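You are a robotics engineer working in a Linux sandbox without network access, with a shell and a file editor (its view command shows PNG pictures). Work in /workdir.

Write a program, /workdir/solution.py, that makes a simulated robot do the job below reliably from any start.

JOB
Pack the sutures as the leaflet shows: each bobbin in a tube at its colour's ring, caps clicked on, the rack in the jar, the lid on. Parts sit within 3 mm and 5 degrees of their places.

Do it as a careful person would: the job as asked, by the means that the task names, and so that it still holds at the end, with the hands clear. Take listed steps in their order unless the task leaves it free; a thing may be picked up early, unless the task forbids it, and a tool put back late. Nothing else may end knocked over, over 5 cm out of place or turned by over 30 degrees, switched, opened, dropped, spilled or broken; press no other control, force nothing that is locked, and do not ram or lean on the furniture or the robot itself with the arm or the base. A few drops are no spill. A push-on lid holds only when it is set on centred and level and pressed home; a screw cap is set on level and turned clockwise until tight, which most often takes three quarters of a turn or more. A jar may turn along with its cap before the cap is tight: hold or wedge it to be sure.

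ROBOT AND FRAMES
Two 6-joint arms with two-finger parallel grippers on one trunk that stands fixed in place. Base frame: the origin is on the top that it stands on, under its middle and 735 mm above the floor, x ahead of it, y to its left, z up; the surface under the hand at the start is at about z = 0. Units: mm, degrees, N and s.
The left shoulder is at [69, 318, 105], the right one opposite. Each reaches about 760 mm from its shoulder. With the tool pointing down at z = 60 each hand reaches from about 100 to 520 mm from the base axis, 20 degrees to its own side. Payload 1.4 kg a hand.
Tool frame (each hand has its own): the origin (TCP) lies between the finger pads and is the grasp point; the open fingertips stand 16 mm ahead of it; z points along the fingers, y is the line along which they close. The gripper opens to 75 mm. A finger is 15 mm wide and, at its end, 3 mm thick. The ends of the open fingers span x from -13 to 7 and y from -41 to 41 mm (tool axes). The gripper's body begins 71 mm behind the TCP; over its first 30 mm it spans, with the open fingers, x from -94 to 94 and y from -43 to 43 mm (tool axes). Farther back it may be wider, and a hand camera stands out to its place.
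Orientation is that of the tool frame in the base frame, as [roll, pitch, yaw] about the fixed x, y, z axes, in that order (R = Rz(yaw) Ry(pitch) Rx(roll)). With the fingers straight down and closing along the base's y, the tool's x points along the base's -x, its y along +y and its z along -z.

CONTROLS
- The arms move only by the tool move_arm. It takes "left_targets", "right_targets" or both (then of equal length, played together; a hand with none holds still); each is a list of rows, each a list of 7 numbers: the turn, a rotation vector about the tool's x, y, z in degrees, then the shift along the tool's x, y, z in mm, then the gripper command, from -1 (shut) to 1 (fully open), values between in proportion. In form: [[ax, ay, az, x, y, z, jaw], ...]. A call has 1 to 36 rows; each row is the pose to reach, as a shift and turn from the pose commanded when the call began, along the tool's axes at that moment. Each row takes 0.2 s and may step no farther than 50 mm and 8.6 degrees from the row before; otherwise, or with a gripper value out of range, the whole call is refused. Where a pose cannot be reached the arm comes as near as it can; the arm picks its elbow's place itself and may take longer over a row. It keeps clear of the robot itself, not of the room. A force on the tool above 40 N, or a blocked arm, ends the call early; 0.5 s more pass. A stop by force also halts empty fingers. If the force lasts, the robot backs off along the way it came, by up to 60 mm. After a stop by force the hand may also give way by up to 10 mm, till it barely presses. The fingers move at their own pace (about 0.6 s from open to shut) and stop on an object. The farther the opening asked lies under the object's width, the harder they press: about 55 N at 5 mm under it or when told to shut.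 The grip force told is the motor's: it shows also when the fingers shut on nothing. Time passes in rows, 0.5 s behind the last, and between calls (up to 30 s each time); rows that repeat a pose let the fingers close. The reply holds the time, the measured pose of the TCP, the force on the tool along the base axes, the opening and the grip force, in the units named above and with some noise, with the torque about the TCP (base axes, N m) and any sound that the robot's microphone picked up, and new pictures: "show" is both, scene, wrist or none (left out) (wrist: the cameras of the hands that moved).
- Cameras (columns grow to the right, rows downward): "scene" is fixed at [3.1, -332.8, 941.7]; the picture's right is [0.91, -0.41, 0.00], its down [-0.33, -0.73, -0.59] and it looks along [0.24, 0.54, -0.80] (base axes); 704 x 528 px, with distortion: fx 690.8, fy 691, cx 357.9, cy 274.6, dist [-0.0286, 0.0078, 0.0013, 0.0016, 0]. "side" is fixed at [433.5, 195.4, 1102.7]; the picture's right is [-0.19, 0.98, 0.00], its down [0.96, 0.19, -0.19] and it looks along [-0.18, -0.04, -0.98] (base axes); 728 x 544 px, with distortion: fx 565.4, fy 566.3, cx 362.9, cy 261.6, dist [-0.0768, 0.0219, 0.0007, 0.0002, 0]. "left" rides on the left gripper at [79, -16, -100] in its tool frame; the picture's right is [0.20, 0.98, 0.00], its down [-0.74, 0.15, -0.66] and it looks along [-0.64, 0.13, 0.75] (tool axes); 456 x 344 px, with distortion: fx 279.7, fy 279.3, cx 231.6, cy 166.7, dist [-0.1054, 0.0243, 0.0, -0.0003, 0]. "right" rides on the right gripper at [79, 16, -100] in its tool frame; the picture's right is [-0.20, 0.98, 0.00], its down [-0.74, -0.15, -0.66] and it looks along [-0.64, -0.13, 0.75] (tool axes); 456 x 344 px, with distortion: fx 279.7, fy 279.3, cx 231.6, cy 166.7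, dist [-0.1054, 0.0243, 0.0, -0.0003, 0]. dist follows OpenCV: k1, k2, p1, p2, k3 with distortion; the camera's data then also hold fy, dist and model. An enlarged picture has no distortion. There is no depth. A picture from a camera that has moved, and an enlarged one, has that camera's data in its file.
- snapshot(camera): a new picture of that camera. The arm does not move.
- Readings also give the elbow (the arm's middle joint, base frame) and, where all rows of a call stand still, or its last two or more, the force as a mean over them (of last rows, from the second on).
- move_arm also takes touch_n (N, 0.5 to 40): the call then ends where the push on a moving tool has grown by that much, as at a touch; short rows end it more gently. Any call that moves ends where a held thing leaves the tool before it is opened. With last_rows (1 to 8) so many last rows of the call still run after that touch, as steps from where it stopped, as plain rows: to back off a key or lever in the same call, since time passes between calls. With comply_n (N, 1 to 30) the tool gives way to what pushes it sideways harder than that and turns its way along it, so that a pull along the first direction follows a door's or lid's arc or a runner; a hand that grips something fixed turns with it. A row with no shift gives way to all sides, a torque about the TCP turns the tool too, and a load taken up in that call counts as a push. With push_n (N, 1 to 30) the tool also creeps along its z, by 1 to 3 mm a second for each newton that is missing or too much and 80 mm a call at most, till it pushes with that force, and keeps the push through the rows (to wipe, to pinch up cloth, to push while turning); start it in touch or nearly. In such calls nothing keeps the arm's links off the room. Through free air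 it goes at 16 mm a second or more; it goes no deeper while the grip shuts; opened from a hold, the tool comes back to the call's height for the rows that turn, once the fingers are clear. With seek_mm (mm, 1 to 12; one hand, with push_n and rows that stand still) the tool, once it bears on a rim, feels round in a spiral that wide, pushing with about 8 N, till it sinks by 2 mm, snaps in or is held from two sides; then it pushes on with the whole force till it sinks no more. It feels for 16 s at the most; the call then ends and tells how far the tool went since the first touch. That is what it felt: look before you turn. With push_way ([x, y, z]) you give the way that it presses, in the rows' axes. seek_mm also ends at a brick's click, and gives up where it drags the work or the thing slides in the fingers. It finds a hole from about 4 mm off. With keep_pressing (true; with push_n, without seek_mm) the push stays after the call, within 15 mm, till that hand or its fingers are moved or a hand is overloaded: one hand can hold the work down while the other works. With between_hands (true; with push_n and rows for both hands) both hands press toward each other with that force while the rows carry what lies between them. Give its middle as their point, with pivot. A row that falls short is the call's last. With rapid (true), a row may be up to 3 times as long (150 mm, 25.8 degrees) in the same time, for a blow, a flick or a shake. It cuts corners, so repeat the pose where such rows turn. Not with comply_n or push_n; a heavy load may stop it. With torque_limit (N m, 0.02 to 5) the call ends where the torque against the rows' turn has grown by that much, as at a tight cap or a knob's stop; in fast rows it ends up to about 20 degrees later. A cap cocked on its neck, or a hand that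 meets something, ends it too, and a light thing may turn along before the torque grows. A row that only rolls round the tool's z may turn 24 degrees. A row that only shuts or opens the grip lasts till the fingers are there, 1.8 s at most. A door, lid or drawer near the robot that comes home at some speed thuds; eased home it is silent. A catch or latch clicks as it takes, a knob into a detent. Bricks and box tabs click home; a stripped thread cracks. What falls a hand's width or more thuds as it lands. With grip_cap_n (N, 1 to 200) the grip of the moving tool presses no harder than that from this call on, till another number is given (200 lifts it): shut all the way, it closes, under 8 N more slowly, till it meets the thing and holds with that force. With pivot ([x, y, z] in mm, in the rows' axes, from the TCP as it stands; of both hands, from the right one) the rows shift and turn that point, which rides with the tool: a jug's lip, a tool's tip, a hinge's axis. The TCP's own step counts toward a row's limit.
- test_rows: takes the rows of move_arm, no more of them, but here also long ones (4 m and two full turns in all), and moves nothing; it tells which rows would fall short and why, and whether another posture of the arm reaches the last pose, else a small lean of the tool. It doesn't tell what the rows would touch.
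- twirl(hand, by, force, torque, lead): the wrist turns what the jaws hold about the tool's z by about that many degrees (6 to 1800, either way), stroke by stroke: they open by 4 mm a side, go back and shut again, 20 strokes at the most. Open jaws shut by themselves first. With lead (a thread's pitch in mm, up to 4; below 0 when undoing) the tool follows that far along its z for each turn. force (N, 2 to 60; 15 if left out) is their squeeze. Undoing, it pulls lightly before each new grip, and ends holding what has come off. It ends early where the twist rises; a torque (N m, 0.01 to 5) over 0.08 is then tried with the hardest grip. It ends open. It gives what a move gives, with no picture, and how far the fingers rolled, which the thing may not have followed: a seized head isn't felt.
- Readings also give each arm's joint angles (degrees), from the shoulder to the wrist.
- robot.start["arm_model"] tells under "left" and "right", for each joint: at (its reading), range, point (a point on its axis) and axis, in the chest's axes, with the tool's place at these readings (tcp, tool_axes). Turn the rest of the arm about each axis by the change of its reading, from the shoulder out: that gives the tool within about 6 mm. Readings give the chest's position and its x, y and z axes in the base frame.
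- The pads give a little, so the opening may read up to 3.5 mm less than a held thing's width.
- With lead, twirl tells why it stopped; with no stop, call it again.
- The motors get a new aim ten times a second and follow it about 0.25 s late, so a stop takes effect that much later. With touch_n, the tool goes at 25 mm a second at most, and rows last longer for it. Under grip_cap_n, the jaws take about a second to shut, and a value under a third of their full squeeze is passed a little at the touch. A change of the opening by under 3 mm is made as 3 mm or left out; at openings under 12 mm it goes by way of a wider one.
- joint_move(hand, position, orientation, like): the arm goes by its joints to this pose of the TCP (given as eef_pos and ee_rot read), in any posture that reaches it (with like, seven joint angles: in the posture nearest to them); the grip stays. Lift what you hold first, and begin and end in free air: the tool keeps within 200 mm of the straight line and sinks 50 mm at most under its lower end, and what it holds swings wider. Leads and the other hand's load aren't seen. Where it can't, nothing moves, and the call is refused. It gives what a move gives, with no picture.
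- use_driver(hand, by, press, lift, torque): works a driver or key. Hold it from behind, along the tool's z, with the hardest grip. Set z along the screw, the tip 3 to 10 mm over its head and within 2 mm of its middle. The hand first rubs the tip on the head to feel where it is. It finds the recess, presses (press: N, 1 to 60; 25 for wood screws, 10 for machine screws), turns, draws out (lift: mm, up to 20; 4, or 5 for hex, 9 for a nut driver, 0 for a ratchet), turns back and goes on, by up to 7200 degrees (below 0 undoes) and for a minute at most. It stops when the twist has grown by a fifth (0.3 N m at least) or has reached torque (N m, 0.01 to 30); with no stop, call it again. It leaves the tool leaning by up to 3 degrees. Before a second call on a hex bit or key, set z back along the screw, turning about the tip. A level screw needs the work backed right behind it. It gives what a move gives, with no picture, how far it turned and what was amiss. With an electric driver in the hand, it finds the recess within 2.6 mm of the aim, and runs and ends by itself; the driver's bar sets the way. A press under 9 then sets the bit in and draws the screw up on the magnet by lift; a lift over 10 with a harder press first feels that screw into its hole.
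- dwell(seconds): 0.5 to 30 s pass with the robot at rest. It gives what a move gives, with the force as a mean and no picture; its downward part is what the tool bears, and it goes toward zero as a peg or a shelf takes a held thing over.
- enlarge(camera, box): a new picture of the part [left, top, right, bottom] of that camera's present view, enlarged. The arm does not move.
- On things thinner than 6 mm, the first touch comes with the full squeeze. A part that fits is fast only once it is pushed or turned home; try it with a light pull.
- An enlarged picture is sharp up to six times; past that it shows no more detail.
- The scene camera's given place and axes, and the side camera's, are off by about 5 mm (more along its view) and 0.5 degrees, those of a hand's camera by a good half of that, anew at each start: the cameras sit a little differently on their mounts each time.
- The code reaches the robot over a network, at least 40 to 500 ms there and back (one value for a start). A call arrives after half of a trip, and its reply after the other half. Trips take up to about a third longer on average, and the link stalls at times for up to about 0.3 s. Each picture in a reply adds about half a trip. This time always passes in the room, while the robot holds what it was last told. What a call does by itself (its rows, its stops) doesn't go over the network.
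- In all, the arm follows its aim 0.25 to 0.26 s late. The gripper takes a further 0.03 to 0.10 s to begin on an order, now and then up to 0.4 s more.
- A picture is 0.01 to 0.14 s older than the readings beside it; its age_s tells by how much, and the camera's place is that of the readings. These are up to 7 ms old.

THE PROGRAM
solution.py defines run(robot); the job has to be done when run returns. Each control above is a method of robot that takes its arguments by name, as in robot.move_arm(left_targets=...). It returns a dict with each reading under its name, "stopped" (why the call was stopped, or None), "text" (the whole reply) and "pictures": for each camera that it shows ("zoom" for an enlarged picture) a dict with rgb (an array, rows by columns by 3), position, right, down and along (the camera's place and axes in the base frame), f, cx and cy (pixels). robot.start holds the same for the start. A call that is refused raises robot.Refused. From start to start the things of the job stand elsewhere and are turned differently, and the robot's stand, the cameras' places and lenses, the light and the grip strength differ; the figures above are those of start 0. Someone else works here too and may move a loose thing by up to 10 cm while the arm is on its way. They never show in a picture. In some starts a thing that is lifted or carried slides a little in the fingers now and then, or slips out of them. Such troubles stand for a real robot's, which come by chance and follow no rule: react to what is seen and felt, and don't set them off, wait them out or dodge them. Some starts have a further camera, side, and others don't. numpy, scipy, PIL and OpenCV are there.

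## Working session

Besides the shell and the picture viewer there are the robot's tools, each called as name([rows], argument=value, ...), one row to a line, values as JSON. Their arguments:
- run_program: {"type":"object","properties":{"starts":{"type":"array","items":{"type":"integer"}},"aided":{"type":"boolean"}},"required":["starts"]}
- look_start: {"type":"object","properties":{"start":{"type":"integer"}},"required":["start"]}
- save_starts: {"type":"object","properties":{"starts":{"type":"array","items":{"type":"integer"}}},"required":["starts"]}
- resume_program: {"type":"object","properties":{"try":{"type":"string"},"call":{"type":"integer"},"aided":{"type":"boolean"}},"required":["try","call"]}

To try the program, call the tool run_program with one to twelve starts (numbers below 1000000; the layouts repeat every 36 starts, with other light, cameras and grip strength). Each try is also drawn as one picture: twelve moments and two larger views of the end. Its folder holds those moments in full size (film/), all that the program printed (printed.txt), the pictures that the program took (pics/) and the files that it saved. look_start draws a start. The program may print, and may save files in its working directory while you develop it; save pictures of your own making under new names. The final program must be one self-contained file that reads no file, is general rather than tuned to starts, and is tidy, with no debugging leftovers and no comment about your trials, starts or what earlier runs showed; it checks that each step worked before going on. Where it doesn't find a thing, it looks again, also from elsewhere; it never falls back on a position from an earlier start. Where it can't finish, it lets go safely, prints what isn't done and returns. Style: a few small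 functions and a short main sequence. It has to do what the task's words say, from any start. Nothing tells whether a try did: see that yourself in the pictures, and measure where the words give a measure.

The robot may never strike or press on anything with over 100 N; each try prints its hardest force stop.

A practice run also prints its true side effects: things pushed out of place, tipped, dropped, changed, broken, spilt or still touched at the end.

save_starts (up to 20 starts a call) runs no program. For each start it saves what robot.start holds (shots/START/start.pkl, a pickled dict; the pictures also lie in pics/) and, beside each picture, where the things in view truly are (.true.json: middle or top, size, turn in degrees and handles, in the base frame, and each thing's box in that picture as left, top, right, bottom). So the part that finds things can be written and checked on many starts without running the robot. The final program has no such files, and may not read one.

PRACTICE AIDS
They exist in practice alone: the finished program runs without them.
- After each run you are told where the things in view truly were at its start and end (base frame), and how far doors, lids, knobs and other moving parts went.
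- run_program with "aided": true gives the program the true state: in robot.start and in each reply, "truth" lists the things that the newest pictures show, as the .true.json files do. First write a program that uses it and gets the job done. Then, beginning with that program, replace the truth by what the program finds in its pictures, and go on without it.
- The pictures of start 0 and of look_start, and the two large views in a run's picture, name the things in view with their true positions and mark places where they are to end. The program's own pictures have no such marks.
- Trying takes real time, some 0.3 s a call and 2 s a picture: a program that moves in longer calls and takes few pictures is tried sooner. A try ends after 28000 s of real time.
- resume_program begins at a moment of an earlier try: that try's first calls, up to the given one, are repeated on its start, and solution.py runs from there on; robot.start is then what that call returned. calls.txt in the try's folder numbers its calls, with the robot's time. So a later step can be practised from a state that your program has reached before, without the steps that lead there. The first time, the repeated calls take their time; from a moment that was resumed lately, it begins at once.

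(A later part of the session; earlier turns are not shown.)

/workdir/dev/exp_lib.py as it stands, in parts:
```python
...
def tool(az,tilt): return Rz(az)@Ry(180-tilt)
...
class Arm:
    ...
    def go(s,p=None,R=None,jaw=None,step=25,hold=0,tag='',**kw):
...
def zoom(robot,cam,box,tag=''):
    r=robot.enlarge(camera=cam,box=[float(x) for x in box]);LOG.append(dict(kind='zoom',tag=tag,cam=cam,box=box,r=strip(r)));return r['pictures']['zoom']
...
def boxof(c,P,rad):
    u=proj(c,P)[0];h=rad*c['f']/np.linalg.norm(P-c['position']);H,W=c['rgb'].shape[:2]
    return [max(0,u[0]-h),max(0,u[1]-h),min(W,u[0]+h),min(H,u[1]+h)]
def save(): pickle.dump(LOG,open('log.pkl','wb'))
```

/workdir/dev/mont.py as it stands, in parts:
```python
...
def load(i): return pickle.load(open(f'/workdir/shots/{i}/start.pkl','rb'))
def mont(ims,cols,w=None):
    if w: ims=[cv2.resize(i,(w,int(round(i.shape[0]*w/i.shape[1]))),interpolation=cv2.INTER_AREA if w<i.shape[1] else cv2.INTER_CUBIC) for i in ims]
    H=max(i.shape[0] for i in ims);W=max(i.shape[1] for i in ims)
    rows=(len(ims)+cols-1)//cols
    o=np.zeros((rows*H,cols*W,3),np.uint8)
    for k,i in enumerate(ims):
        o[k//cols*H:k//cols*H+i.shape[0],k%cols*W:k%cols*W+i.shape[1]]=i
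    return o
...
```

View /workdir/view/a.png

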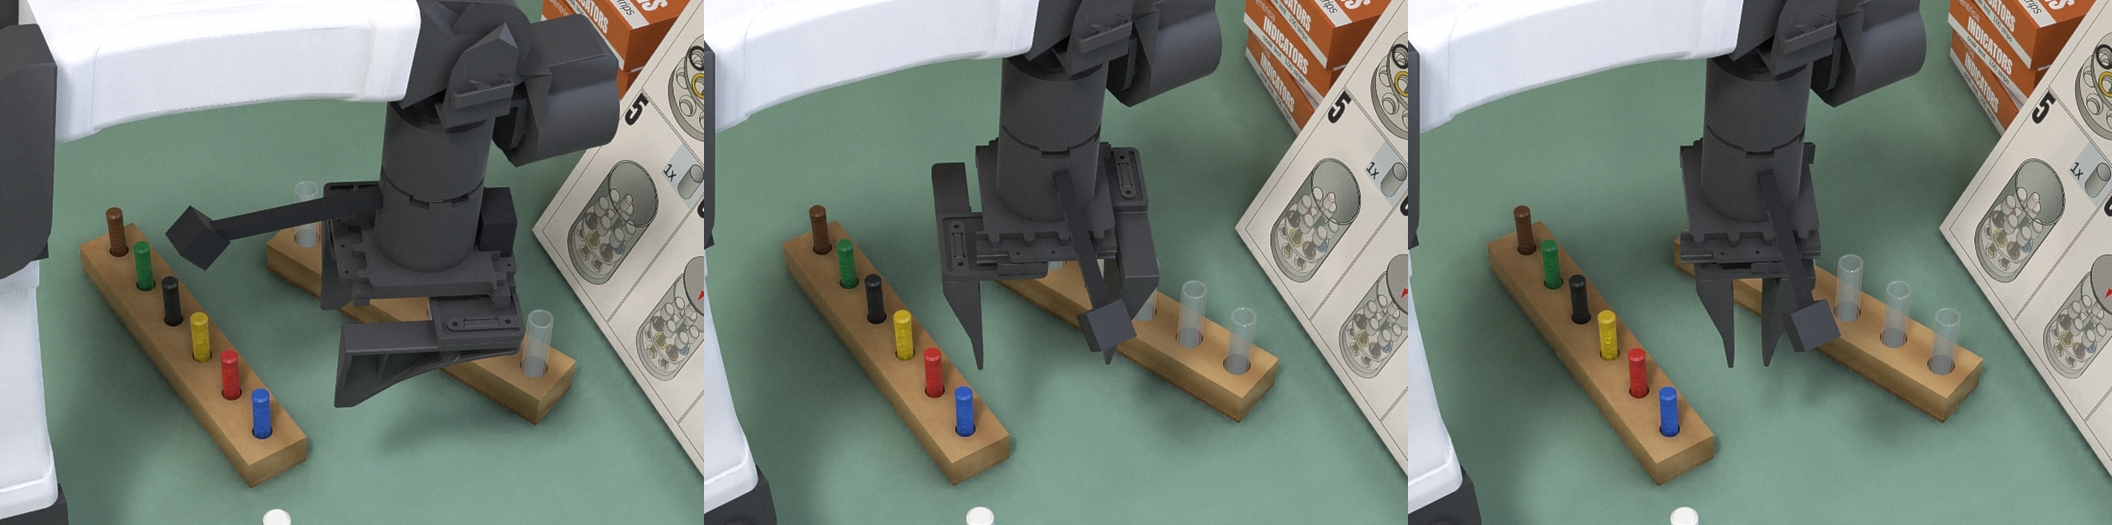

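View /workdir/view/b.png

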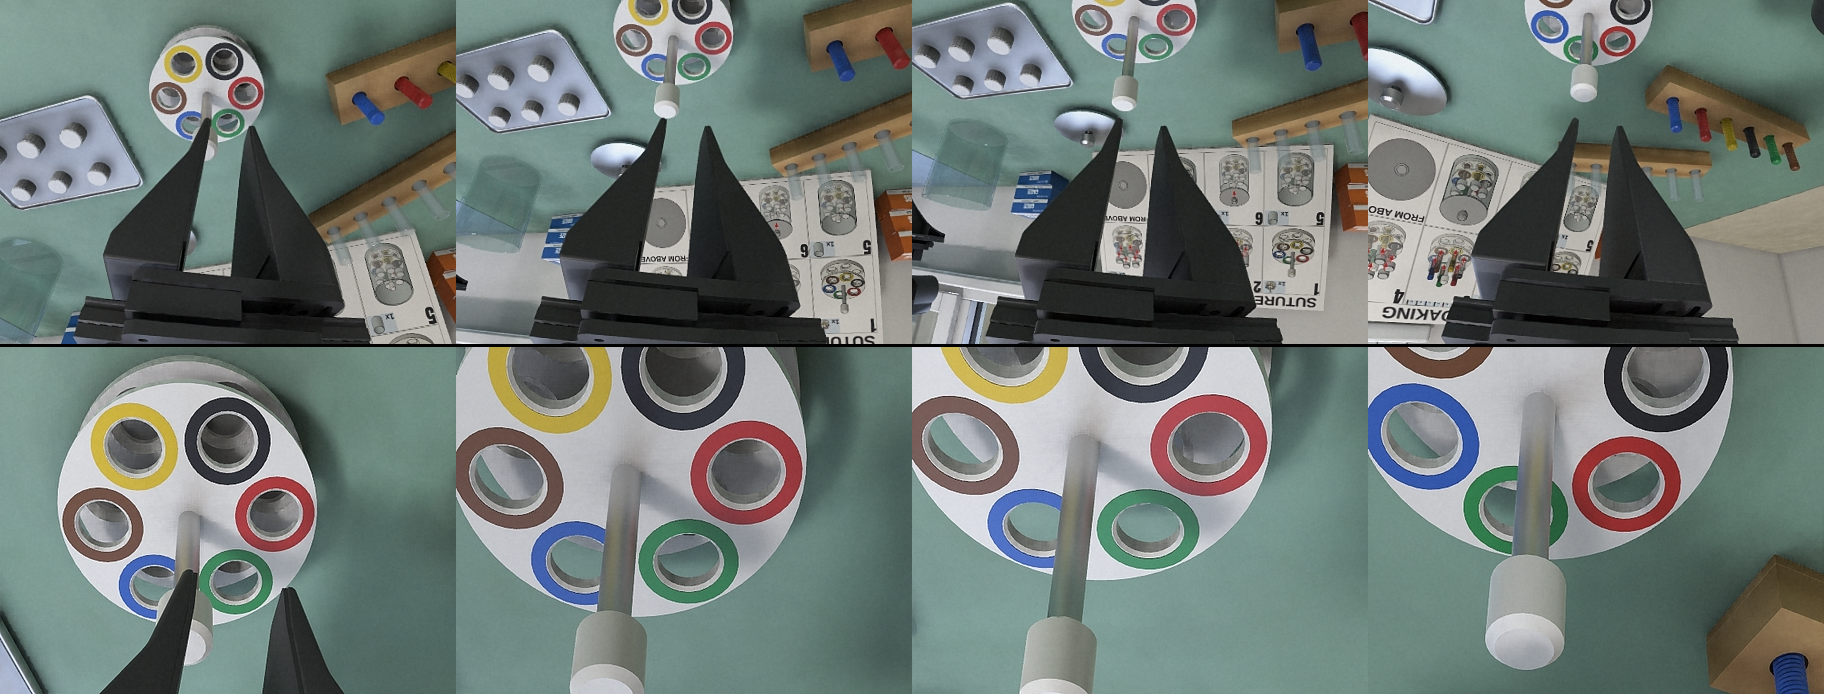

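```bash
cd /workdir; cat dev/exp_lib.py - > solution.py <<'E'
import sys
def truth(robot,name):
    return [np.array(t['centre']) for t in robot.start['truth'] if t['name']==name]
def aim(hand,P,az,tilt,dist,up=12):
    R=tool(az,tilt);sg=-1 if hand=='left' else 1
    cam=np.array([79,16*sg,-100.]);al=np.array([-.644,-.132*sg,.754]);dn=np.array([-.738,-.15*sg,-.657])
    d=al*np.cos(np.radians(up))-dn*np.sin(np.radians(up))
    return P-R@(cam+d*dist),R
def run(robot):
    S=robot.start['pictures']
    print(robot.start['truth'][0] if isinstance(robot.start['truth'],list) else robot.start['truth'])
    a=Arm(robot,'left');b=Arm(robot,'right')
    rack=truth(robot,'tube rack')[0]*[1,1,0]+[0,0,45]
    a.go(a.p+[0,0,40],tool(np.degrees(np.arctan2(a.p[1]-300,a.p[0]-60))*.5,20),tag='up')
    az0=np.degrees(np.arctan2(rack[1]-300,rack[0]-60))
    def look(P,az,t,dist,rad,tag,up=14):
        p,R=aim('left',P,az,t,dist,up)
        if p[2]<140 and tag=='rack': 
            p,R=aim('left',P,az,t,dist+(140-p[2])*1.6,up)
        r=a.go(p,R,tag=tag)
        zoom(robot,'left',boxof(dict(S['left'],**campose(a)),P,rad),tag)
    def campose(a):
        c=S['left'];R0=Rot.from_euler('xyz',robot.start['left_ee_rot'],degrees=True).as_matrix();M=a.R@R0.T
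        return dict(position=a.p+M@(c['position']-robot.start['left_eef_pos']),right=M@c['right'],down=M@c['down'],along=M@c['along'])
    for daz,t,d in [(0,20,240),(0,10,220),(0,0,220),(30,0,220),(60,0,220),(90,0,220),(60,10,230),(60,20,240),(30,20,240),(0,20,240),(-30,20,240),(-60,20,240),(-60,0,220),(-90,0,220),(-30,0,220),(0,0,220),(0,20,240),(0,30,280),(0,20,240)]:
        look(rack,az0+daz,t,d,66,'rack')
    # small steps: hidden play
    p0,R=aim('left',rack,az0,20,240,14)
    c=None
    for d in ([10,0,0],[0,0,0],[-10,0,0],[0,0,0],[0,10,0],[0,0,0],[0,-10,0],[0,0,0],[0,0,10],[0,0,0],[0,0,-8],[0,0,0]):
        a.go(p0+d,R,tag='play');zoom(robot,'left',boxof(dict(S['left'],**campose(a)),rack,66),'play')
    save()
E
```

```text
(no output)
```

run_program(starts=[0,1,2,7], aided=true)

```text
start 0: the program ran to its end; ended at 52 s after 63 calls; force stops 0; side effects: none; picture: runs/005_start0/film.png
truly, at the start (base frame, mm): tube rack middle [222.0, 218.0, 59.0], turned -71.0 degrees; suture tube middle [365.0, 502.0, 41.0], turned 28.0 degrees; suture bobbin middle [253.0, 429.0, 35.0], turned 8.0 degrees; suture tube middle [383.0, 466.0, 41.0], turned 28.0 degrees; suture bobbin middle [236.0, 548.0, 35.0], turned 8.0 degrees; suture tube middle [402.0, 431.0, 41.0], turned 28.0 degrees; suture bobbin middle [265.0, 350.0, 35.0], turned 8.0 degrees; suture tube middle [420.0, 396.0, 41.0], turned 28.0 degrees; suture bobbin middle [242.0, 509.0, 35.0], turned 8.0 degrees; suture tube middle [439.0, 360.0, 41.0], turned 28.0 degrees; suture bobbin middle [259.0, 390.0, 35.0], turned 8.0 degrees; suture tube middle [457.0, 325.0, 41.0], turned 28.0 degrees; suture bobbin middle [247.0, 469.0, 35.0], turned 8.0 degrees; soaking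 jar middle [424.0, -144.0, 67.0], turned -14.0 degrees; steel lid middle [430.0, 81.0, 19.0], turned -9.0 degrees; tube cap middle [238.0, 70.0, 12.0], turned -2.0 degrees
truly, at the end (base frame, mm): tube rack middle [222.0, 218.0, 59.0], turned -71.0 degrees; suture tube middle [365.0, 502.0, 41.0], turned 28.0 degrees; suture bobbin middle [253.0, 429.0, 35.0], turned 8.0 degrees; suture tube middle [383.0, 466.0, 41.0], turned 28.0 degrees; suture bobbin middle [236.0, 548.0, 35.0], turned 8.0 degrees; suture tube middle [402.0, 431.0, 41.0], turned 28.0 degrees; suture bobbin middle [265.0, 350.0, 35.0], turned 8.0 degrees; suture tube middle [420.0, 396.0, 41.0], turned 28.0 degrees; suture bobbin middle [242.0, 509.0, 35.0], turned 8.0 degrees; suture tube middle [439.0, 360.0, 41.0], turned 28.0 degrees; suture bobbin middle [259.0, 390.0, 35.0], turned 8.0 degrees; suture tube middle [457.0, 325.0, 41.0], turned 28.0 degrees; suture bobbin middle [247.0, 469.0, 35.0], turned 8.0 degrees; soaking jar middle [424.0, -144.0, 67.0], turned -14.0 degrees; steel lid middle [430.0, 81.0, 19.0], turned -9.0 degrees; tube cap middle [238.0, 70.0, 12.0], turned -2.0 degrees
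k left t 19.4 cmd [157.1 208.4 142.3] err [0.6 1.8 0.1] [-0.1 -0.2  0. ] F [-0.7, -0.7, 2.2] open 75.0 
rack left t 21.4 cmd [161.  242.1 142.3] err [-0.4  0.3 -0.8] [ 0.  -0.1 -0.1] F [0.7, -0.6, 2.4] open 75.0 
rack left t 23.4 cmd [181.2 269.4 142.3] err [ 0.1  0.4 -1. ] [ 0.2 -0.2  0. ] F [-0.9, -0.5, -1.9] open 75.0 
rack left t 25.3 cmd [212.4 282.9 142.3] err [ 0.5  0.7 -0.5] [-0.1 -0.1 -0.1] F [-0.8, -0.5, -2.2] open 75.0 
rack left t 27.0 cmd [216.8 236.9 140.9] err [-0.2  0.4  1.7] [ 0.  -0.1 -0.1] F [-1.3, 1.5, -0.8] open 75.0 
rack left t 29.1 cmd [226.9 237.  140.9] err [-0.7  0.3 -0.3] [0.1 0.2 0. ] F [-1.8, 0.4, -2.1] open 75.0 
rack left t 31.9 cmd [208.  231.8 140.9] err [-0.7  0.6  0.2] [ 0.2  0.1 -0.4] F [-0.5, -1.3, -0.2] open 75.0 
rack left t 33.9 cmd [203.  222.9 140.9] err [-0.2  1.5  0.7] [ 0.1  0.  -0.4] F [0.8, -0.1, 0.2] open 75.0 
rack left t 35.4 cmd [161.  242.1 142.3] err [-1.8  0.1  1. ] [-0.1  0.2  0.2] F [0.0, 0.3, 1.0] open 75.0 
rack left t 36.9 cmd [115.5 261.  151.4] err [0.6 1.1 0.6] [-0.  -0.4  1.2] F [-1.6, -1.2, 2.2] open 75.0 
rack left t 38.4 cmd [161.  242.1 142.3] err [-1.   1.  -0.9] [ 0.1 -0.  -0.9] F [0.9, 0.7, -1.4] open 75.0 
play left t 39.5 cmd [171.  242.1 142.3] err [-1.9  1.7  0. ] [ 0.1 -0.  -0.1] F [-1.0, 0.4, -2.1] open 75.0 
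play left t 40.6 cmd [161.  242.1 142.3] err [0.4 1.5 0.6] [-0.2 -0.2 -0.3] F [0.5, 0.5, 0.1] open 75.0 
play left t 41.8 cmd [151.  242.1 142.3] err [0.  0.7 0.2] [-0.2 -0.1 -0.3] F [0.0, 0.3, 0.1] open 75.0 
play left t 42.9 cmd [161.  242.1 142.3] err [-1.1  1.  -0.7] [ 0.   0.1 -0.2] F [-0.2, -0.5, 0.6] open 75.0 
play left t 44.1 cmd [161.  252.1 142.3] err [-0.5 -0.   0.3] [-0.  -0.2 -0.1] F [0.1, -0.6, 0.5] open 75.0 
play left t 45.2 cmd [161.  242.1 142.3] err [-1.4  0.3 -0.4] [-0.1  0.  -0.4] F [0.2, 1.0, 0.1] open 75.0 
play left t 46.4 cmd [161.  232.1 142.3] err [-1.6  0.5  0.2] [-0.   0.1 -0.3] F [-0.3, 0.6, -1.7] open 75.0 
play left t 47.5 cmd [161.  242.1 142.3] err [ 0.5  0.2 -0.4] [-0.  -0.2 -0.1] F [0.5, -0.8, 1.2] open 75.0 
play left t 48.6 cmd [161.  242.1 152.3] err [ 0.1  0.8 -1.4] [-0.  -0.2 -0.1] F [0.1, -0.6, -1.3] open 75.0 
play left t 49.7 cmd [161.  242.1 142.3] err [-0.1  1.7 -0.4] [ 0.1 -0.  -0. ] F [-0.4, -1.4, 1.7] open 75.0 
play left t 50.8 cmd [161.  242.1 134.3] err [-0.4  1.2 -0.6] [ 0.1 -0.  -0.2] F [1.4, 0.6, 1.6] open 75.0 
play left t 51.9 cmd [161.  242.1 142.3] err [ 0.4  0.2 -1.9] [-0.1 -0.2 -0.3] F [-1.2, 0.2, -2.2] open 75.0

start 1: the program ran to its end; ended at 65 s after 63 calls; force stops 0; side effects: none; picture: runs/005_start1/film.png
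truly, at the start (base frame, mm): tube rack middle [374.0, 206.0, 59.0], turned 83.0 degrees; suture tube middle [363.0, 577.0, 41.0], turned 10.0 degrees; suture bobbin middle [224.0, 439.0, 35.0], turned -3.0 degrees; suture tube middle [370.0, 538.0, 41.0], turned 10.0 degrees; suture bobbin middle [230.0, 558.0, 35.0], turned -3.0 degrees; suture tube middle [378.0, 498.0, 41.0], turned 10.0 degrees; suture bobbin middle [220.0, 359.0, 35.0], turned -3.0 degrees; suture tube middle [385.0, 459.0, 41.0], turned 10.0 degrees; suture bobbin middle [228.0, 518.0, 35.0], turned -3.0 degrees; suture tube middle [392.0, 420.0, 41.0], turned 10.0 degrees; suture bobbin middle [222.0, 399.0, 35.0], turned -3.0 degrees; suture tube middle [399.0, 380.0, 41.0], turned 10.0 degrees; suture bobbin middle [226.0, 479.0, 35.0], turned -3.0 degrees; soaking jar middle [474.0, -119.0, 67.0], turned 72.0 degrees; steel lid middle [413.0, 34.0, 19.0], turned 12.0 degrees; tube cap middle [144.0, 91.0, 12.0], turned 6.0 degrees
truly, at the end (base frame, mm): tube rack middle [374.0, 206.0, 59.0], turned 83.0 degrees; suture tube middle [363.0, 577.0, 41.0], turned 10.0 degrees; suture bobbin middle [224.0, 439.0, 35.0], turned -3.0 degrees; suture tube middle [370.0, 538.0, 41.0], turned 10.0 degrees; suture bobbin middle [230.0, 558.0, 35.0], turned -3.0 degrees; suture tube middle [378.0, 498.0, 41.0], turned 10.0 degrees; suture bobbin middle [220.0, 359.0, 35.0], turned -3.0 degrees; suture tube middle [385.0, 459.0, 41.0], turned 10.0 degrees; suture bobbin middle [228.0, 518.0, 35.0], turned -3.0 degrees; suture tube middle [392.0, 420.0, 41.0], turned 10.0 degrees; suture bobbin middle [222.0, 399.0, 35.0], turned -3.0 degrees; suture tube middle [399.0, 380.0, 41.0], turned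 10.0 degrees; suture bobbin middle [226.0, 479.0, 35.0], turned -3.0 degrees; soaking jar middle [474.0, -119.0, 67.0], turned 72.0 degrees; steel lid middle [413.0, 34.0, 19.0], turned 12.0 degrees; tube cap middle [144.0, 91.0, 12.0], turned 6.0 degrees
pen 75.1 
rack left t 23.1 cmd [311.8 185.1 142.3] err [-0.5  0.  -0.3] [0.2 0.1 0.1] F [2.3, -1.2, 2.5] open 75.1 
rack left t 25.6 cmd [309.7 219.  142.3] err [ 0.4 -0.1  0.2] [0.1 0.1 0.3] F [-3.3, 0.0, -2.0] open 75.1 
rack left t 28.1 cmd [324.8 249.4 142.3] err [0.8 0.4 0.1] [-0.1 -0.1  0.3] F [-2.7, -0.6, -2.2] open 75.1 
rack left t 30.4 cmd [353.1 268.2 142.3] err [ 0.5 -0.8 -0.6] [-0.1 -0.3  0.1] F [2.0, 0.5, 0.9] open 75.1 
rack left t 32.4 cmd [365.5 223.7 140.9] err [-0.4 -0.8  0.2] [-0.  -0.3 -0.3] F [-3.3, 1.0, -1.9] open 75.1 
rack left t 34.8 cmd [375.5 225.6 140.9] err [ 0.  -0.2 -0.8] [0.2 0.3 0.2] F [-0.8, 0.8, -1.9] open 75.1 
rack left t 37.9 cmd [357.8 217.1 140.9] err [ 0.2  0.  -0.1] [-0.  -0.1 -0.3] F [1.3, -0.9, -0.2] open 75.1 
rack left t 40.2 cmd [354.4 207.5 140.9] err [ 0.5 -0.5 -0. ] [ 0.1  0.1 -0. ] F [-2.5, -0.2, -2.1] open 75.1 
rack left t 42.1 cmd [309.7 219.  142.3] err [ 0.3  0.3 -0.2] [ 0.1 -0.1 -0.1] F [2.3, -1.3, 1.5] open 75.1 
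rack left t 44.1 cmd [261.5 229.5 151.4] err [ 0.9 -0.5 -0.3] [ 0.1  0.1 -0.3] F [1.7, 0.1, 0.8] open 75.1 
rack left t 46.1 cmd [309.7 219.  142.3] err [ 0.8 -0.6 -1.1] [ 0.2 -0.1  0.1] F [-3.1, 0.4, -2.6] open 75.1 
play left t 47.6 cmd [319.7 219.  142.3] err [-0.5  0.2 -1.2] [0.2 0.  0.2] F [-2.0, 0.5, -1.1] open 75.1 
play left t 49.2 cmd [309.7 219.  142.3] err [ 1.2 -0.1 -1.1] [ 0.1 -0.1  0. ] F [2.7, 0.3, 2.2] open 75.1 
play left t 50.7 cmd [299.7 219.  142.3] err [ 1.4 -0.2  0.2] [-0.  -0.1 -0. ] F [2.4, -0.3, 0.3] open 75.1 
play left t 52.2 cmd [309.7 219.  142.3] err [-0.6 -0.1 -1.1] [0.1 0.2 0.2] F [-1.5, 0.3, -1.1] open 75.1 
play left t 53.8 cmd [309.7 229.  142.3] err [0.7 0.2 0. ] [ 0.1 -0.1  0.2] F [-0.2, -1.0, 0.7] open 75.1 
play left t 55.3 cmd [309.7 219.  142.3] err [-0.4 -0.1 -0.4] [ 0.   0.1 -0. ] F [-2.5, 1.3, -2.0] open 75.1 
play left t 56.9 cmd [309.7 209.  142.3] err [-0.6  0.6 -0.7] [ 0.1  0.2 -0. ] F [-0.9, 1.3, -0.7] open 75.1 
play left t 58.4 cmd [309.7 219.  142.3] err [-0.1 -0.1 -0.7] [0.1 0.1 0.2] F [0.8, -1.1, 0.5] open 75.1 
play left t 60.0 cmd [309.7 219.  152.3] err [ 0.5  0.3 -0.7] [ 0.2 -0.1  0.1] F [-2.8, 0.5, -2.4] open 75.1 
play left t 61.5 cmd [309.7 219.  142.3] err [ 0.1  0.7 -0.7] [0.2 0.  0.2] F [2.2, -1.8, 2.6] open 75.1 
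play left t 63.1 cmd [309.7 219.  134.3] err [-0.5  0.7  0.2] [0.2 0.  0.1] F [2.6, -2.2, 2.7] open 75.1 
play left t 64.6 cmd [309.7 219.  142.3] err [ 0.3  0.2 -0.2] [ 0.2 -0.1  0.1] F [-2.1, 0.5, -1.5] open 75.1

start 2: the program ran to its end; ended at 65 s after 63 calls; force stops 0; side effects: none; picture: runs/005_start2/film.png
truly, at the start (base frame, mm): tube rack middle [280.0, 105.0, 59.0], turned -29.0 degrees; suture tube middle [357.0, 437.0, 41.0], turned 3.0 degrees; suture bobbin middle [231.0, 313.0, 35.0], turned -17.0 degrees; suture tube middle [360.0, 397.0, 41.0], turned 3.0 degrees; suture bobbin middle [267.0, 428.0, 35.0], turned -17.0 degrees; suture tube middle [362.0, 357.0, 41.0], turned 3.0 degrees; suture bobbin middle [207.0, 237.0, 35.0], turned -17.0 degrees; suture tube middle [364.0, 317.0, 41.0], turned 3.0 degrees; suture bobbin middle [255.0, 389.0, 35.0], turned -17.0 degrees; suture tube middle [367.0, 277.0, 41.0], turned 3.0 degrees; suture bobbin middle [219.0, 275.0, 35.0], turned -17.0 degrees; suture tube middle [369.0, 237.0, 41.0], turned 3.0 degrees; suture bobbin middle [243.0, 351.0, 35.0], turned -17.0 degrees; soaking jar middle [461.0, -184.0, 67.0], turned -137.0 degrees; steel lid middle [438.0, -28.0, 19.0], turned -1.0 degrees; tube cap middle [260.0, -33.0, 12.0], turned 5.0 degrees
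truly, at the end (base frame, mm): tube rack middle [280.0, 105.0, 59.0], turned -29.0 degrees; suture tube middle [357.0, 437.0, 41.0], turned 3.0 degrees; suture bobbin middle [231.0, 313.0, 35.0], turned -17.0 degrees; suture tube middle [360.0, 397.0, 41.0], turned 3.0 degrees; suture bobbin middle [267.0, 428.0, 35.0], turned -17.0 degrees; suture tube middle [362.0, 357.0, 41.0], turned 3.0 degrees; suture bobbin middle [207.0, 237.0, 35.0], turned -17.0 degrees; suture tube middle [364.0, 317.0, 41.0], turned 3.0 degrees; suture bobbin middle [255.0, 389.0, 35.0], turned -17.0 degrees; suture tube middle [367.0, 277.0, 41.0], turned 3.0 degrees; suture bobbin middle [219.0, 275.0, 35.0], turned -17.0 degrees; suture tube middle [369.0, 237.0, 41.0], turned 3.0 degrees; suture bobbin middle [243.0, 351.0, 35.0], turned -17.0 degrees; soaking jar middle [461.0, -184.0, 67.0], turned -137.0 degrees; steel lid middle [438.0, -28.0, 19.0], turned -1.0 degrees; tube cap middle [260.0, -33.0, 12.0], turned 5.0 degrees
.9 
rack left t 21.8 cmd [214.8 112.2 142.3] err [-0.4  0.  -0.5] [0.  0.1 0.1] F [0.6, -2.3, 1.5] open 74.9 
rack left t 24.2 cmd [227.1 143.8 142.3] err [-0.2  0.5 -0.1] [-0.1 -0.1  0.3] F [1.3, -1.0, 0.6] open 74.9 
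rack left t 26.6 cmd [253.6 165.1 142.3] err [0.3 0.  0.1] [-0.  -0.3  0.2] F [-1.3, -1.0, -1.2] open 74.9 
rack left t 29.1 cmd [287.2 170.2 142.3] err [0.3 0.6 0.1] [-0.1 -0.3  0.4] F [-2.3, 1.2, -1.9] open 74.9 
rack left t 31.1 cmd [279.7 124.6 140.9] err [0.3 0.3 0.8] [-0.1 -0.2 -0.2] F [-2.4, 2.2, -1.7] open 74.9 
rack left t 33.5 cmd [289.6 122.1 140.9] err [ 0.4 -0.  -0. ] [0.1 0.3 0.1] F [1.0, -2.5, 0.5] open 74.9 
rack left t 36.6 cmd [269.9 121.9 140.9] err [-0.   1.   0.6] [-0.2 -0.1 -0.2] F [-1.9, 1.6, 0.7] open 74.9 
rack left t 39.0 cmd [262.9 114.6 140.9] err [-0.2  0.4  1. ] [-0.1 -0.  -0.3] F [0.5, -1.3, 1.1] open 74.9 
rack left t 40.9 cmd [227.1 143.8 142.3] err [-0.   0.6  1.3] [0.4 0.3 0.3] F [2.4, -1.1, 2.2] open 74.9 
rack left t 43.0 cmd [187.9 173.7 151.4] err [ 0.   0.5 -0.2] [0.  0.1 0.1] F [-0.4, -1.4, 2.2] open 74.9 
rack left t 45.0 cmd [227.1 143.8 142.3] err [ 0.8 -0.4 -0.4] [-0.4 -0.2 -0.2] F [-2.3, 0.9, -3.2] open 74.9 
play left t 46.6 cmd [237.1 143.8 142.3] err [ 0.7  0.7 -0.5] [ 0.1 -0.2  0.1] F [-1.9, 1.5, -1.3] open 74.9 
play left t 48.3 cmd [227.1 143.8 142.3] err [ 1.6  0.2 -0.5] [-0.1 -0.2 -0.1] F [1.4, -0.5, 1.3] open 74.9 
play left t 49.9 cmd [217.1 143.8 142.3] err [ 1.9  0.3 -0.2] [-0.1 -0.1 -0.1] F [2.6, 0.0, 1.0] open 74.9 
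play left t 51.4 cmd [227.1 143.8 142.3] err [-0.7  1.9 -0.5] [ 0.1 -0.1 -0. ] F [-2.3, 0.8, -1.3] open 74.9 
play left t 52.9 cmd [227.1 153.8 142.3] err [ 0.5  0.3 -0.1] [ 0.  -0.3  0.1] F [1.1, -2.2, 1.1] open 74.9 
play left t 54.5 cmd [227.1 143.8 142.3] err [-0.9  0.5 -0.7] [ 0.1 -0.1 -0.2] F [-1.2, 1.8, -0.5] open 74.9 
play left t 56.0 cmd [227.1 133.8 142.3] err [-1.1  1.2 -0.1] [ 0.   0.  -0.2] F [-1.1, 0.6, -0.6] open 74.9 
play left t 57.6 cmd [227.1 143.8 142.3] err [-0.8 -0.  -0.4] [-0.1 -0.2  0.1] F [2.4, -2.3, 1.1] open 74.9 
play left t 59.1 cmd [227.1 143.8 152.3] err [-0.6  0.8 -0.3] [ 0.  -0.3  0. ] F [-0.1, 0.4, -1.9] open 74.9 
play left t 60.8 cmd [227.1 143.8 142.3] err [ 0.1  0.8 -0.7] [ 0.1 -0.2  0.1] F [0.3, -1.6, 1.1] open 74.9 
play left t 62.3 cmd [227.1 143.8 134.3] err [-0.1  1.5 -0.7] [ 0.2 -0.   0.2] F [0.6, -1.8, 0.8] open 74.9 
play left t 63.9 cmd [227.1 143.8 142.3] err [-0.   0.7 -1.2] [ 0.  -0.3  0. ] F [0.1, 0.5, -1.1] open 74.9

start 7: the program ran to its end; ended at 54 s after 63 calls; force stops 0; side effects: none; picture: runs/005_start7/film.png
truly, at the start (base frame, mm): tube rack middle [259.0, 161.0, 59.0], turned -153.0 degrees; suture tube middle [414.0, 365.0, 41.0], turned -9.0 degrees; suture bobbin middle [246.0, 343.0, 35.0], turned 20.0 degrees; suture tube middle [408.0, 325.0, 41.0], turned -9.0 degrees; suture bobbin middle [204.0, 455.0, 35.0], turned 20.0 degrees; suture tube middle [402.0, 286.0, 41.0], turned -9.0 degrees; suture bobbin middle [274.0, 268.0, 35.0], turned 20.0 degrees; suture tube middle [395.0, 246.0, 41.0], turned -9.0 degrees; suture bobbin middle [218.0, 418.0, 35.0], turned 20.0 degrees; suture tube middle [389.0, 207.0, 41.0], turned -9.0 degrees; suture bobbin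 middle [260.0, 305.0, 35.0], turned 20.0 degrees; suture tube middle [382.0, 167.0, 41.0], turned -9.0 degrees; suture bobbin middle [232.0, 380.0, 35.0], turned 20.0 degrees; soaking jar middle [441.0, -142.0, 67.0], turned 131.0 degrees; steel lid middle [431.0, 38.0, 19.0], turned -85.0 degrees; tube cap middle [194.0, 24.0, 12.0], turned 0.0 degrees
truly, at the end (base frame, mm): tube rack middle [259.0, 161.0, 59.0], turned -153.0 degrees; suture tube middle [414.0, 365.0, 41.0], turned -9.0 degrees; suture bobbin middle [246.0, 343.0, 35.0], turned 20.0 degrees; suture tube middle [408.0, 325.0, 41.0], turned -9.0 degrees; suture bobbin middle [204.0, 455.0, 35.0], turned 20.0 degrees; suture tube middle [402.0, 286.0, 41.0], turned -9.0 degrees; suture bobbin middle [274.0, 268.0, 35.0], turned 20.0 degrees; suture tube middle [395.0, 246.0, 41.0], turned -9.0 degrees; suture bobbin middle [218.0, 418.0, 35.0], turned 20.0 degrees; suture tube middle [389.0, 207.0, 41.0], turned -9.0 degrees; suture bobbin middle [260.0, 305.0, 35.0], turned 20.0 degrees; suture tube middle [382.0, 167.0, 41.0], turned -9.0 degrees; suture bobbin middle [232.0, 380.0, 35.0], turned 20.0 degrees; soaking jar middle [441.0, -142.0, 67.0], turned 131.0 degrees; steel lid middle [431.0, 38.0, 19.0], turned -85.0 degrees; tube cap middle [194.0, 24.0, 12.0], turned 0.0 degrees
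ack left t 18.6 cmd [193.4 160.6 142.3] err [-0.   0.9  0.1] [ 0.3 -0.   0.1] F [-0.1, -1.0, 1.4] open 75.0 
rack left t 20.6 cmd [202.  193.5 142.3] err [1.1 0.4 0. ] [ 0.3 -0.1  0.2] F [1.1, -1.0, 1.4] open 75.0 
rack left t 22.7 cmd [225.9 217.6 142.3] err [ 0.2  0.8 -0.1] [ 0.3 -0.2  0.1] F [-1.5, 0.4, -1.8] open 75.0 
rack left t 24.8 cmd [258.6 226.6 142.3] err [-0.3  1.1 -0.3] [ 0.  -0.   0.2] F [-2.6, -1.9, -2.2] open 75.0 
rack left t 26.4 cmd [256.5 180.5 140.9] err [-0.7  0.7 -0.1] [-0.3 -0.2 -0.3] F [-1.5, 2.6, -2.1] open 75.0 
rack left t 28.4 cmd [266.6 179.1 140.9] err [ 0.7  0.3 -0.6] [-0.1 -0.2  0.3] F [-0.4, 0.0, 0.6] open 75.0 
rack left t 31.4 cmd [247.1 176.6 140.9] err [ 0.   0.2 -1. ] [ 0.   0.  -0.3] F [0.1, -0.6, -0.8] open 75.0 
rack left t 33.5 cmd [240.9 168.6 140.9] err [ 0.4  0.  -0.1] [-0.1 -0.1 -0.2] F [0.6, -0.5, 1.4] open 75.0 
rack left t 35.2 cmd [202.  193.5 142.3] err [0.7 0.6 0.2] [-0.1  0.2 -0.2] F [2.1, 0.3, 1.8] open 75.0 
rack left t 36.8 cmd [159.6 218.6 151.4] err [ 1.7 -1.3  0.1] [-0.1  0.   0.1] F [0.5, 0.6, 0.8] open 75.0 
rack left t 38.6 cmd [202.  193.5 142.3] err [ 0.7 -0.6  0. ] [ 0.1 -0.1 -0.1] F [-1.4, -0.2, -1.1] open 75.0 
play left t 39.8 cmd [212.  193.5 142.3] err [ 0.3  0.4 -0.5] [ 0.2 -0.  -0.1] F [-1.9, 0.1, -1.0] open 75.0 
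play left t 41.2 cmd [202.  193.5 142.3] err [ 1.1 -0.5 -0.1] [-0.1 -0.1 -0.4] F [1.6, 0.3, 1.2] open 75.0 
play left t 42.5 cmd [192.  193.5 142.3] err [ 1.7 -1.   0. ] [-0.1 -0.  -0.4] F [2.5, -0.3, 1.8] open 75.0 
play left t 43.7 cmd [202.  193.5 142.3] err [ 0.1  1.  -0.1] [ 0.2 -0.  -0.1] F [-0.8, 0.4, -1.5] open 75.0 
play left t 45.0 cmd [202.  203.5 142.3] err [1.9 0.5 0.1] [ 0.1 -0.2 -0.1] F [-0.2, -1.5, 0.7] open 75.0 
play left t 46.2 cmd [202.  193.5 142.3] err [ 1.   1.  -1.3] [ 0.1  0.1 -0.4] F [0.2, 0.2, -1.5] open 75.0 
play left t 47.5 cmd [202.  183.5 142.3] err [ 0.3  1.4 -0.7] [ 0.1  0.2 -0.4] F [0.0, 1.4, 0.2] open 75.0 
play left t 48.7 cmd [202.  193.5 142.3] err [0.9 0.3 0.3] [ 0.  -0.1 -0.1] F [0.9, -0.9, 2.0] open 75.0 
play left t 49.9 cmd [202.  193.5 152.3] err [ 0.4  0.9 -0.5] [ 0.1 -0.2 -0.1] F [-1.0, -1.0, -0.7] open 75.0 
play left t 51.1 cmd [202.  193.5 142.3] err [ 0.   0.9 -0.4] [ 0.2 -0.  -0.1] F [0.3, -1.6, 1.2] open 75.0 
play left t 52.4 cmd [202.  193.5 134.3] err [0.8 0.7 0.3] [ 0.2 -0.  -0.1] F [0.1, 0.5, 1.0] open 75.0 
play left t 53.7 cmd [202.  193.5 142.3] err [ 1.1  0.8 -0.6] [ 0.1 -0.2 -0.1] F [-0.7, 0.2, -0.4] open 75.0
```

```bash
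cd /workdir; cat > dev/fitlib.py <<'E'
import numpy as np, cv2, pickle, json
from scipy.spatial.transform import Rotation as Rot
from scipy.ndimage import map_coordinates
def rot(v): return Rot.from_rotvec(v).as_matrix()
def rv(R): return Rot.from_matrix(R).as_rotvec()
def axes(c): return np.array([c['right'],c['down'],c['along']])
def proj(c,P):
    q=(np.asarray(P,float)-c['position'])@axes(c).T
    u=q[...,:2]/q[...,2:]
    if 'dist' in c:
        k=c['dist'];r2=(u*u).sum(-1,keepdims=True);x,y=u[...,:1],u[...,1:]
        u=u*(1+k[0]*r2+k[1]*r2*r2)+np.concatenate([2*k[2]*x*y+k[3]*(r2+2*x*x),k[2]*(r2+2*y*y)+2*k[3]*x*y],-1)
    return u*[c['f'],c.get('fy',c['f'])]+[c['cx'],c['cy']]
def circle(c,r,n=40,a0=0,a1=360):
    a=np.radians(np.linspace(a0,a1,n,endpoint=False)+(a1-a0)/n/2)
    P=np.c_[np.cos(a),np.sin(a),0*a];T=np.c_[-np.sin(a),np.cos(a),0*a]
    return np.stack([c+r*P,T],1)
def sides(c,r,z0,z1,eye,n=10):
    v=(np.asarray(eye)-c)[:2];d=np.linalg.norm(v);a=np.arctan2(v[1],v[0]);b=np.arccos(r/d)
    o=[]
    for s in (1,-1):
        z=np.linspace(z0,z1,n);P=np.c_[np.full(n,c[0]+r*np.cos(a+s*b)),np.full(n,c[1]+r*np.sin(a+s*b)),z]
        o.append(np.stack([P,np.tile([0,0,s],(n,1))],1))
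    return np.concatenate(o)
def place(M,p,R): 
    o=M@R.T;o[:,0]+=p;return o
def profile(img,u,n,reach,off=0.):
    s=np.arange(-reach-1,reach+1.01,.5)
    t=np.c_[-n[:,1],n[:,0]]
    v=0
    for k in (-1.5,0,1.5):
        xy=(u[:,None]+k*t[:,None]+s[None,:,None]*n[:,None]-off).astype(np.float32)
        v=v+cv2.remap(img,xy[...,0],xy[...,1],cv2.INTER_LINEAR,borderMode=cv2.BORDER_REPLICATE)
    g=np.linalg.norm(v[:,4:]-v[:,:-4],axis=-1)/3
    return s[2:-2],g
def fit(pics,model,x0,sig,reaches=(12,8,5,3,2,2),off=0.,floor=8):
    x=np.array(x0,float);x0=x.copy();sig=np.array(sig,float)
    imgs=[cv2.GaussianBlur(p['rgb'].astype(np.float32),(0,0),.7) for p in pics]
    for reach in reaches:
        A=[];b=[];w=[];info=[]
        for k,(pic,img) in enumerate(zip(pics,imgs)):
            M=model(x,pic,k);u=proj(pic,M[:,0]);t=proj(pic,M[:,0]+.1*M[:,1])-u;t/=np.linalg.norm(t,axis=1,keepdims=True);n=np.c_[t[:,1],-t[:,0]]
            s,g=profile(img,u,n,reach,off)
            i=np.clip((g*np.exp(-.5*(s/reach)**2)).argmax(1),1,len(s)-2);r=np.arange(len(i))
            for _ in range(2): i=np.clip(i+(g[r,i+1]>g[r,i])-(g[r,i-1]>g[r,i]).astype(int),1,len(s)-2)
            l,m,h=g[r,i-1],g[r,i],g[r,i+1];d=s[i]+.25*np.clip((h-l)/np.maximum(2*m-l-h,1e-6),-1,1)
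            H,W=img.shape[:2];ok=(m>floor)&(m>=l)&(m>=h)&(u>2).all(1)&(u<[W-3,H-3]).all(1)
            J=np.stack([((proj(pic,model(x+1e-3*np.eye(len(x))[j]*min(sig[j],1),pic,k)[:,0])-u)*n).sum(1)/(1e-3*min(sig[j],1)) for j in range(len(x))],1)
            A.append(J);b.append(d);w.append(ok*1.);info.append((u,n,d,ok))
        A=np.concatenate(A);b=np.concatenate(b);w0=np.concatenate(w);dx=0*x
        for c in np.geomspace(reach,max(reach/4,.5),6):
            e=b-A@dx;w=w0/(1+(e/c)**2)**2
            N=(A.T*w)@A/.25+np.diag(1/sig**2)
            dx=np.linalg.solve(N,(A.T*w)@b/.25+(x0-x)/sig**2)
        x=x+dx
    e=b-A@dx;inl=(w0>0)&(abs(e)<1)
    return x,dict(rms=np.sqrt((e[inl]**2).mean()) if inl.any() else 9,frac=inl.mean(),sd=np.sqrt(np.diag(np.linalg.inv(N))),info=info,e=e,inl=inl)
def draw(pic,M,scale=2,col=(255,0,255),im=None,off=0.):
    if im is None: im=cv2.resize(pic['rgb'][...,::-1],None,fx=scale,fy=scale,interpolation=cv2.INTER_CUBIC)
    for u in proj(pic,M[:,0] if M.ndim==3 else M):
        if abs(u).max()<5000: cv2.circle(im,tuple(np.round(((u-off+.5)*scale-.5)*8).astype(int)),8,col,-1,cv2.LINE_AA,3)
    return im
def loadpic(path):
    c=json.load(open(path[:-4]+'.json'));c={k:np.array(v) if isinstance(v,list) else v for k,v in c.items()};c['rgb']=cv2.imread(path)[...,::-1].copy();return c
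def ray(c,u):
    d=np.r_[(np.array(u,float)-[c['cx'],c['cy']])/c['f'],1]@axes(c);return d/np.linalg.norm(d)
def onplane(c,u,z):
    d=ray(c,u);return c['position']+d*(z-c['position'][2])/d[2]
E
cat > dev/g1.py <<'E'
import sys; sys.path.insert(0,'/workdir/dev')
from fitlib import *; from mont import mont
np.set_printoptions(precision=2,suppress=True,linewidth=170)
COL={'red':(200,40,45),'green':(40,150,75),'blue':(45,95,215),'yellow':(225,195,50),'brown':(120,75,50),'black':(40,40,48)}
def ring_blobs(pic):
    im=pic['rgb'];hsv=cv2.cvtColor(im,cv2.COLOR_RGB2HSV);o={}
    h,s,v=[hsv[...,i].astype(int) for i in range(3)]
    for n,m in dict(red=((h<5)|(h>170))&(s>130),blue=(abs(h-110)<10)&(s>130),yellow=(abs(h-25)<6)&(s>130)&(v>130),green=(abs(h-70)<12)&(s>130),brown=(abs(h-10)<5)&(s>90)&(v<170)).items():
        cs,_=cv2.findContours(m.astype(np.uint8),cv2.RETR_EXTERNAL,cv2.CHAIN_APPROX_NONE)
        best=0
        for c in cs:
            if len(c)<100: continue
            hl=cv2.convexHull(c);a=cv2.contourArea(hl);e=cv2.fitEllipse(hl) if len(hl)>5 else None
            if e and abs(a/(np.pi/4*e[1][0]*e[1][1])-1)<.04 and a>best and min(e[1])/max(e[1])>.5: best=a;o[n]=e[0]
    return o
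if __name__=='__main__':
  for st in (0,1,2,7):
    L=[e for e in pickle.load(open(f'/workdir/runs/005_start{st}/log.pkl','rb')) if e['kind']=='zoom']
    cv2.imwrite(f'/workdir/view/r{st}.png',mont([e['r']['pictures']['zoom']['rgb'][...,::-1] for e in L[:20]],5,380))
    p=L[2]['r']['pictures']['zoom'];b=ring_blobs(p);P={k:onplane(p,u,45) for k,u in b.items()};c=np.mean(list(P.values()),0)
    print(st,{k:int(np.degrees(np.arctan2(*(v-c)[1::-1]))) for k,v in P.items()})
E
python3 dev/g1.py
```

```text
0 {'red': 48, 'yellow': -131}
1 {'red': -87, 'blue': 71, 'green': 173}
2 {'red': 137, 'blue': -11, 'yellow': -117, 'green': 63}
7 {'blue': -83, 'yellow': 74, 'brown': 174}
```

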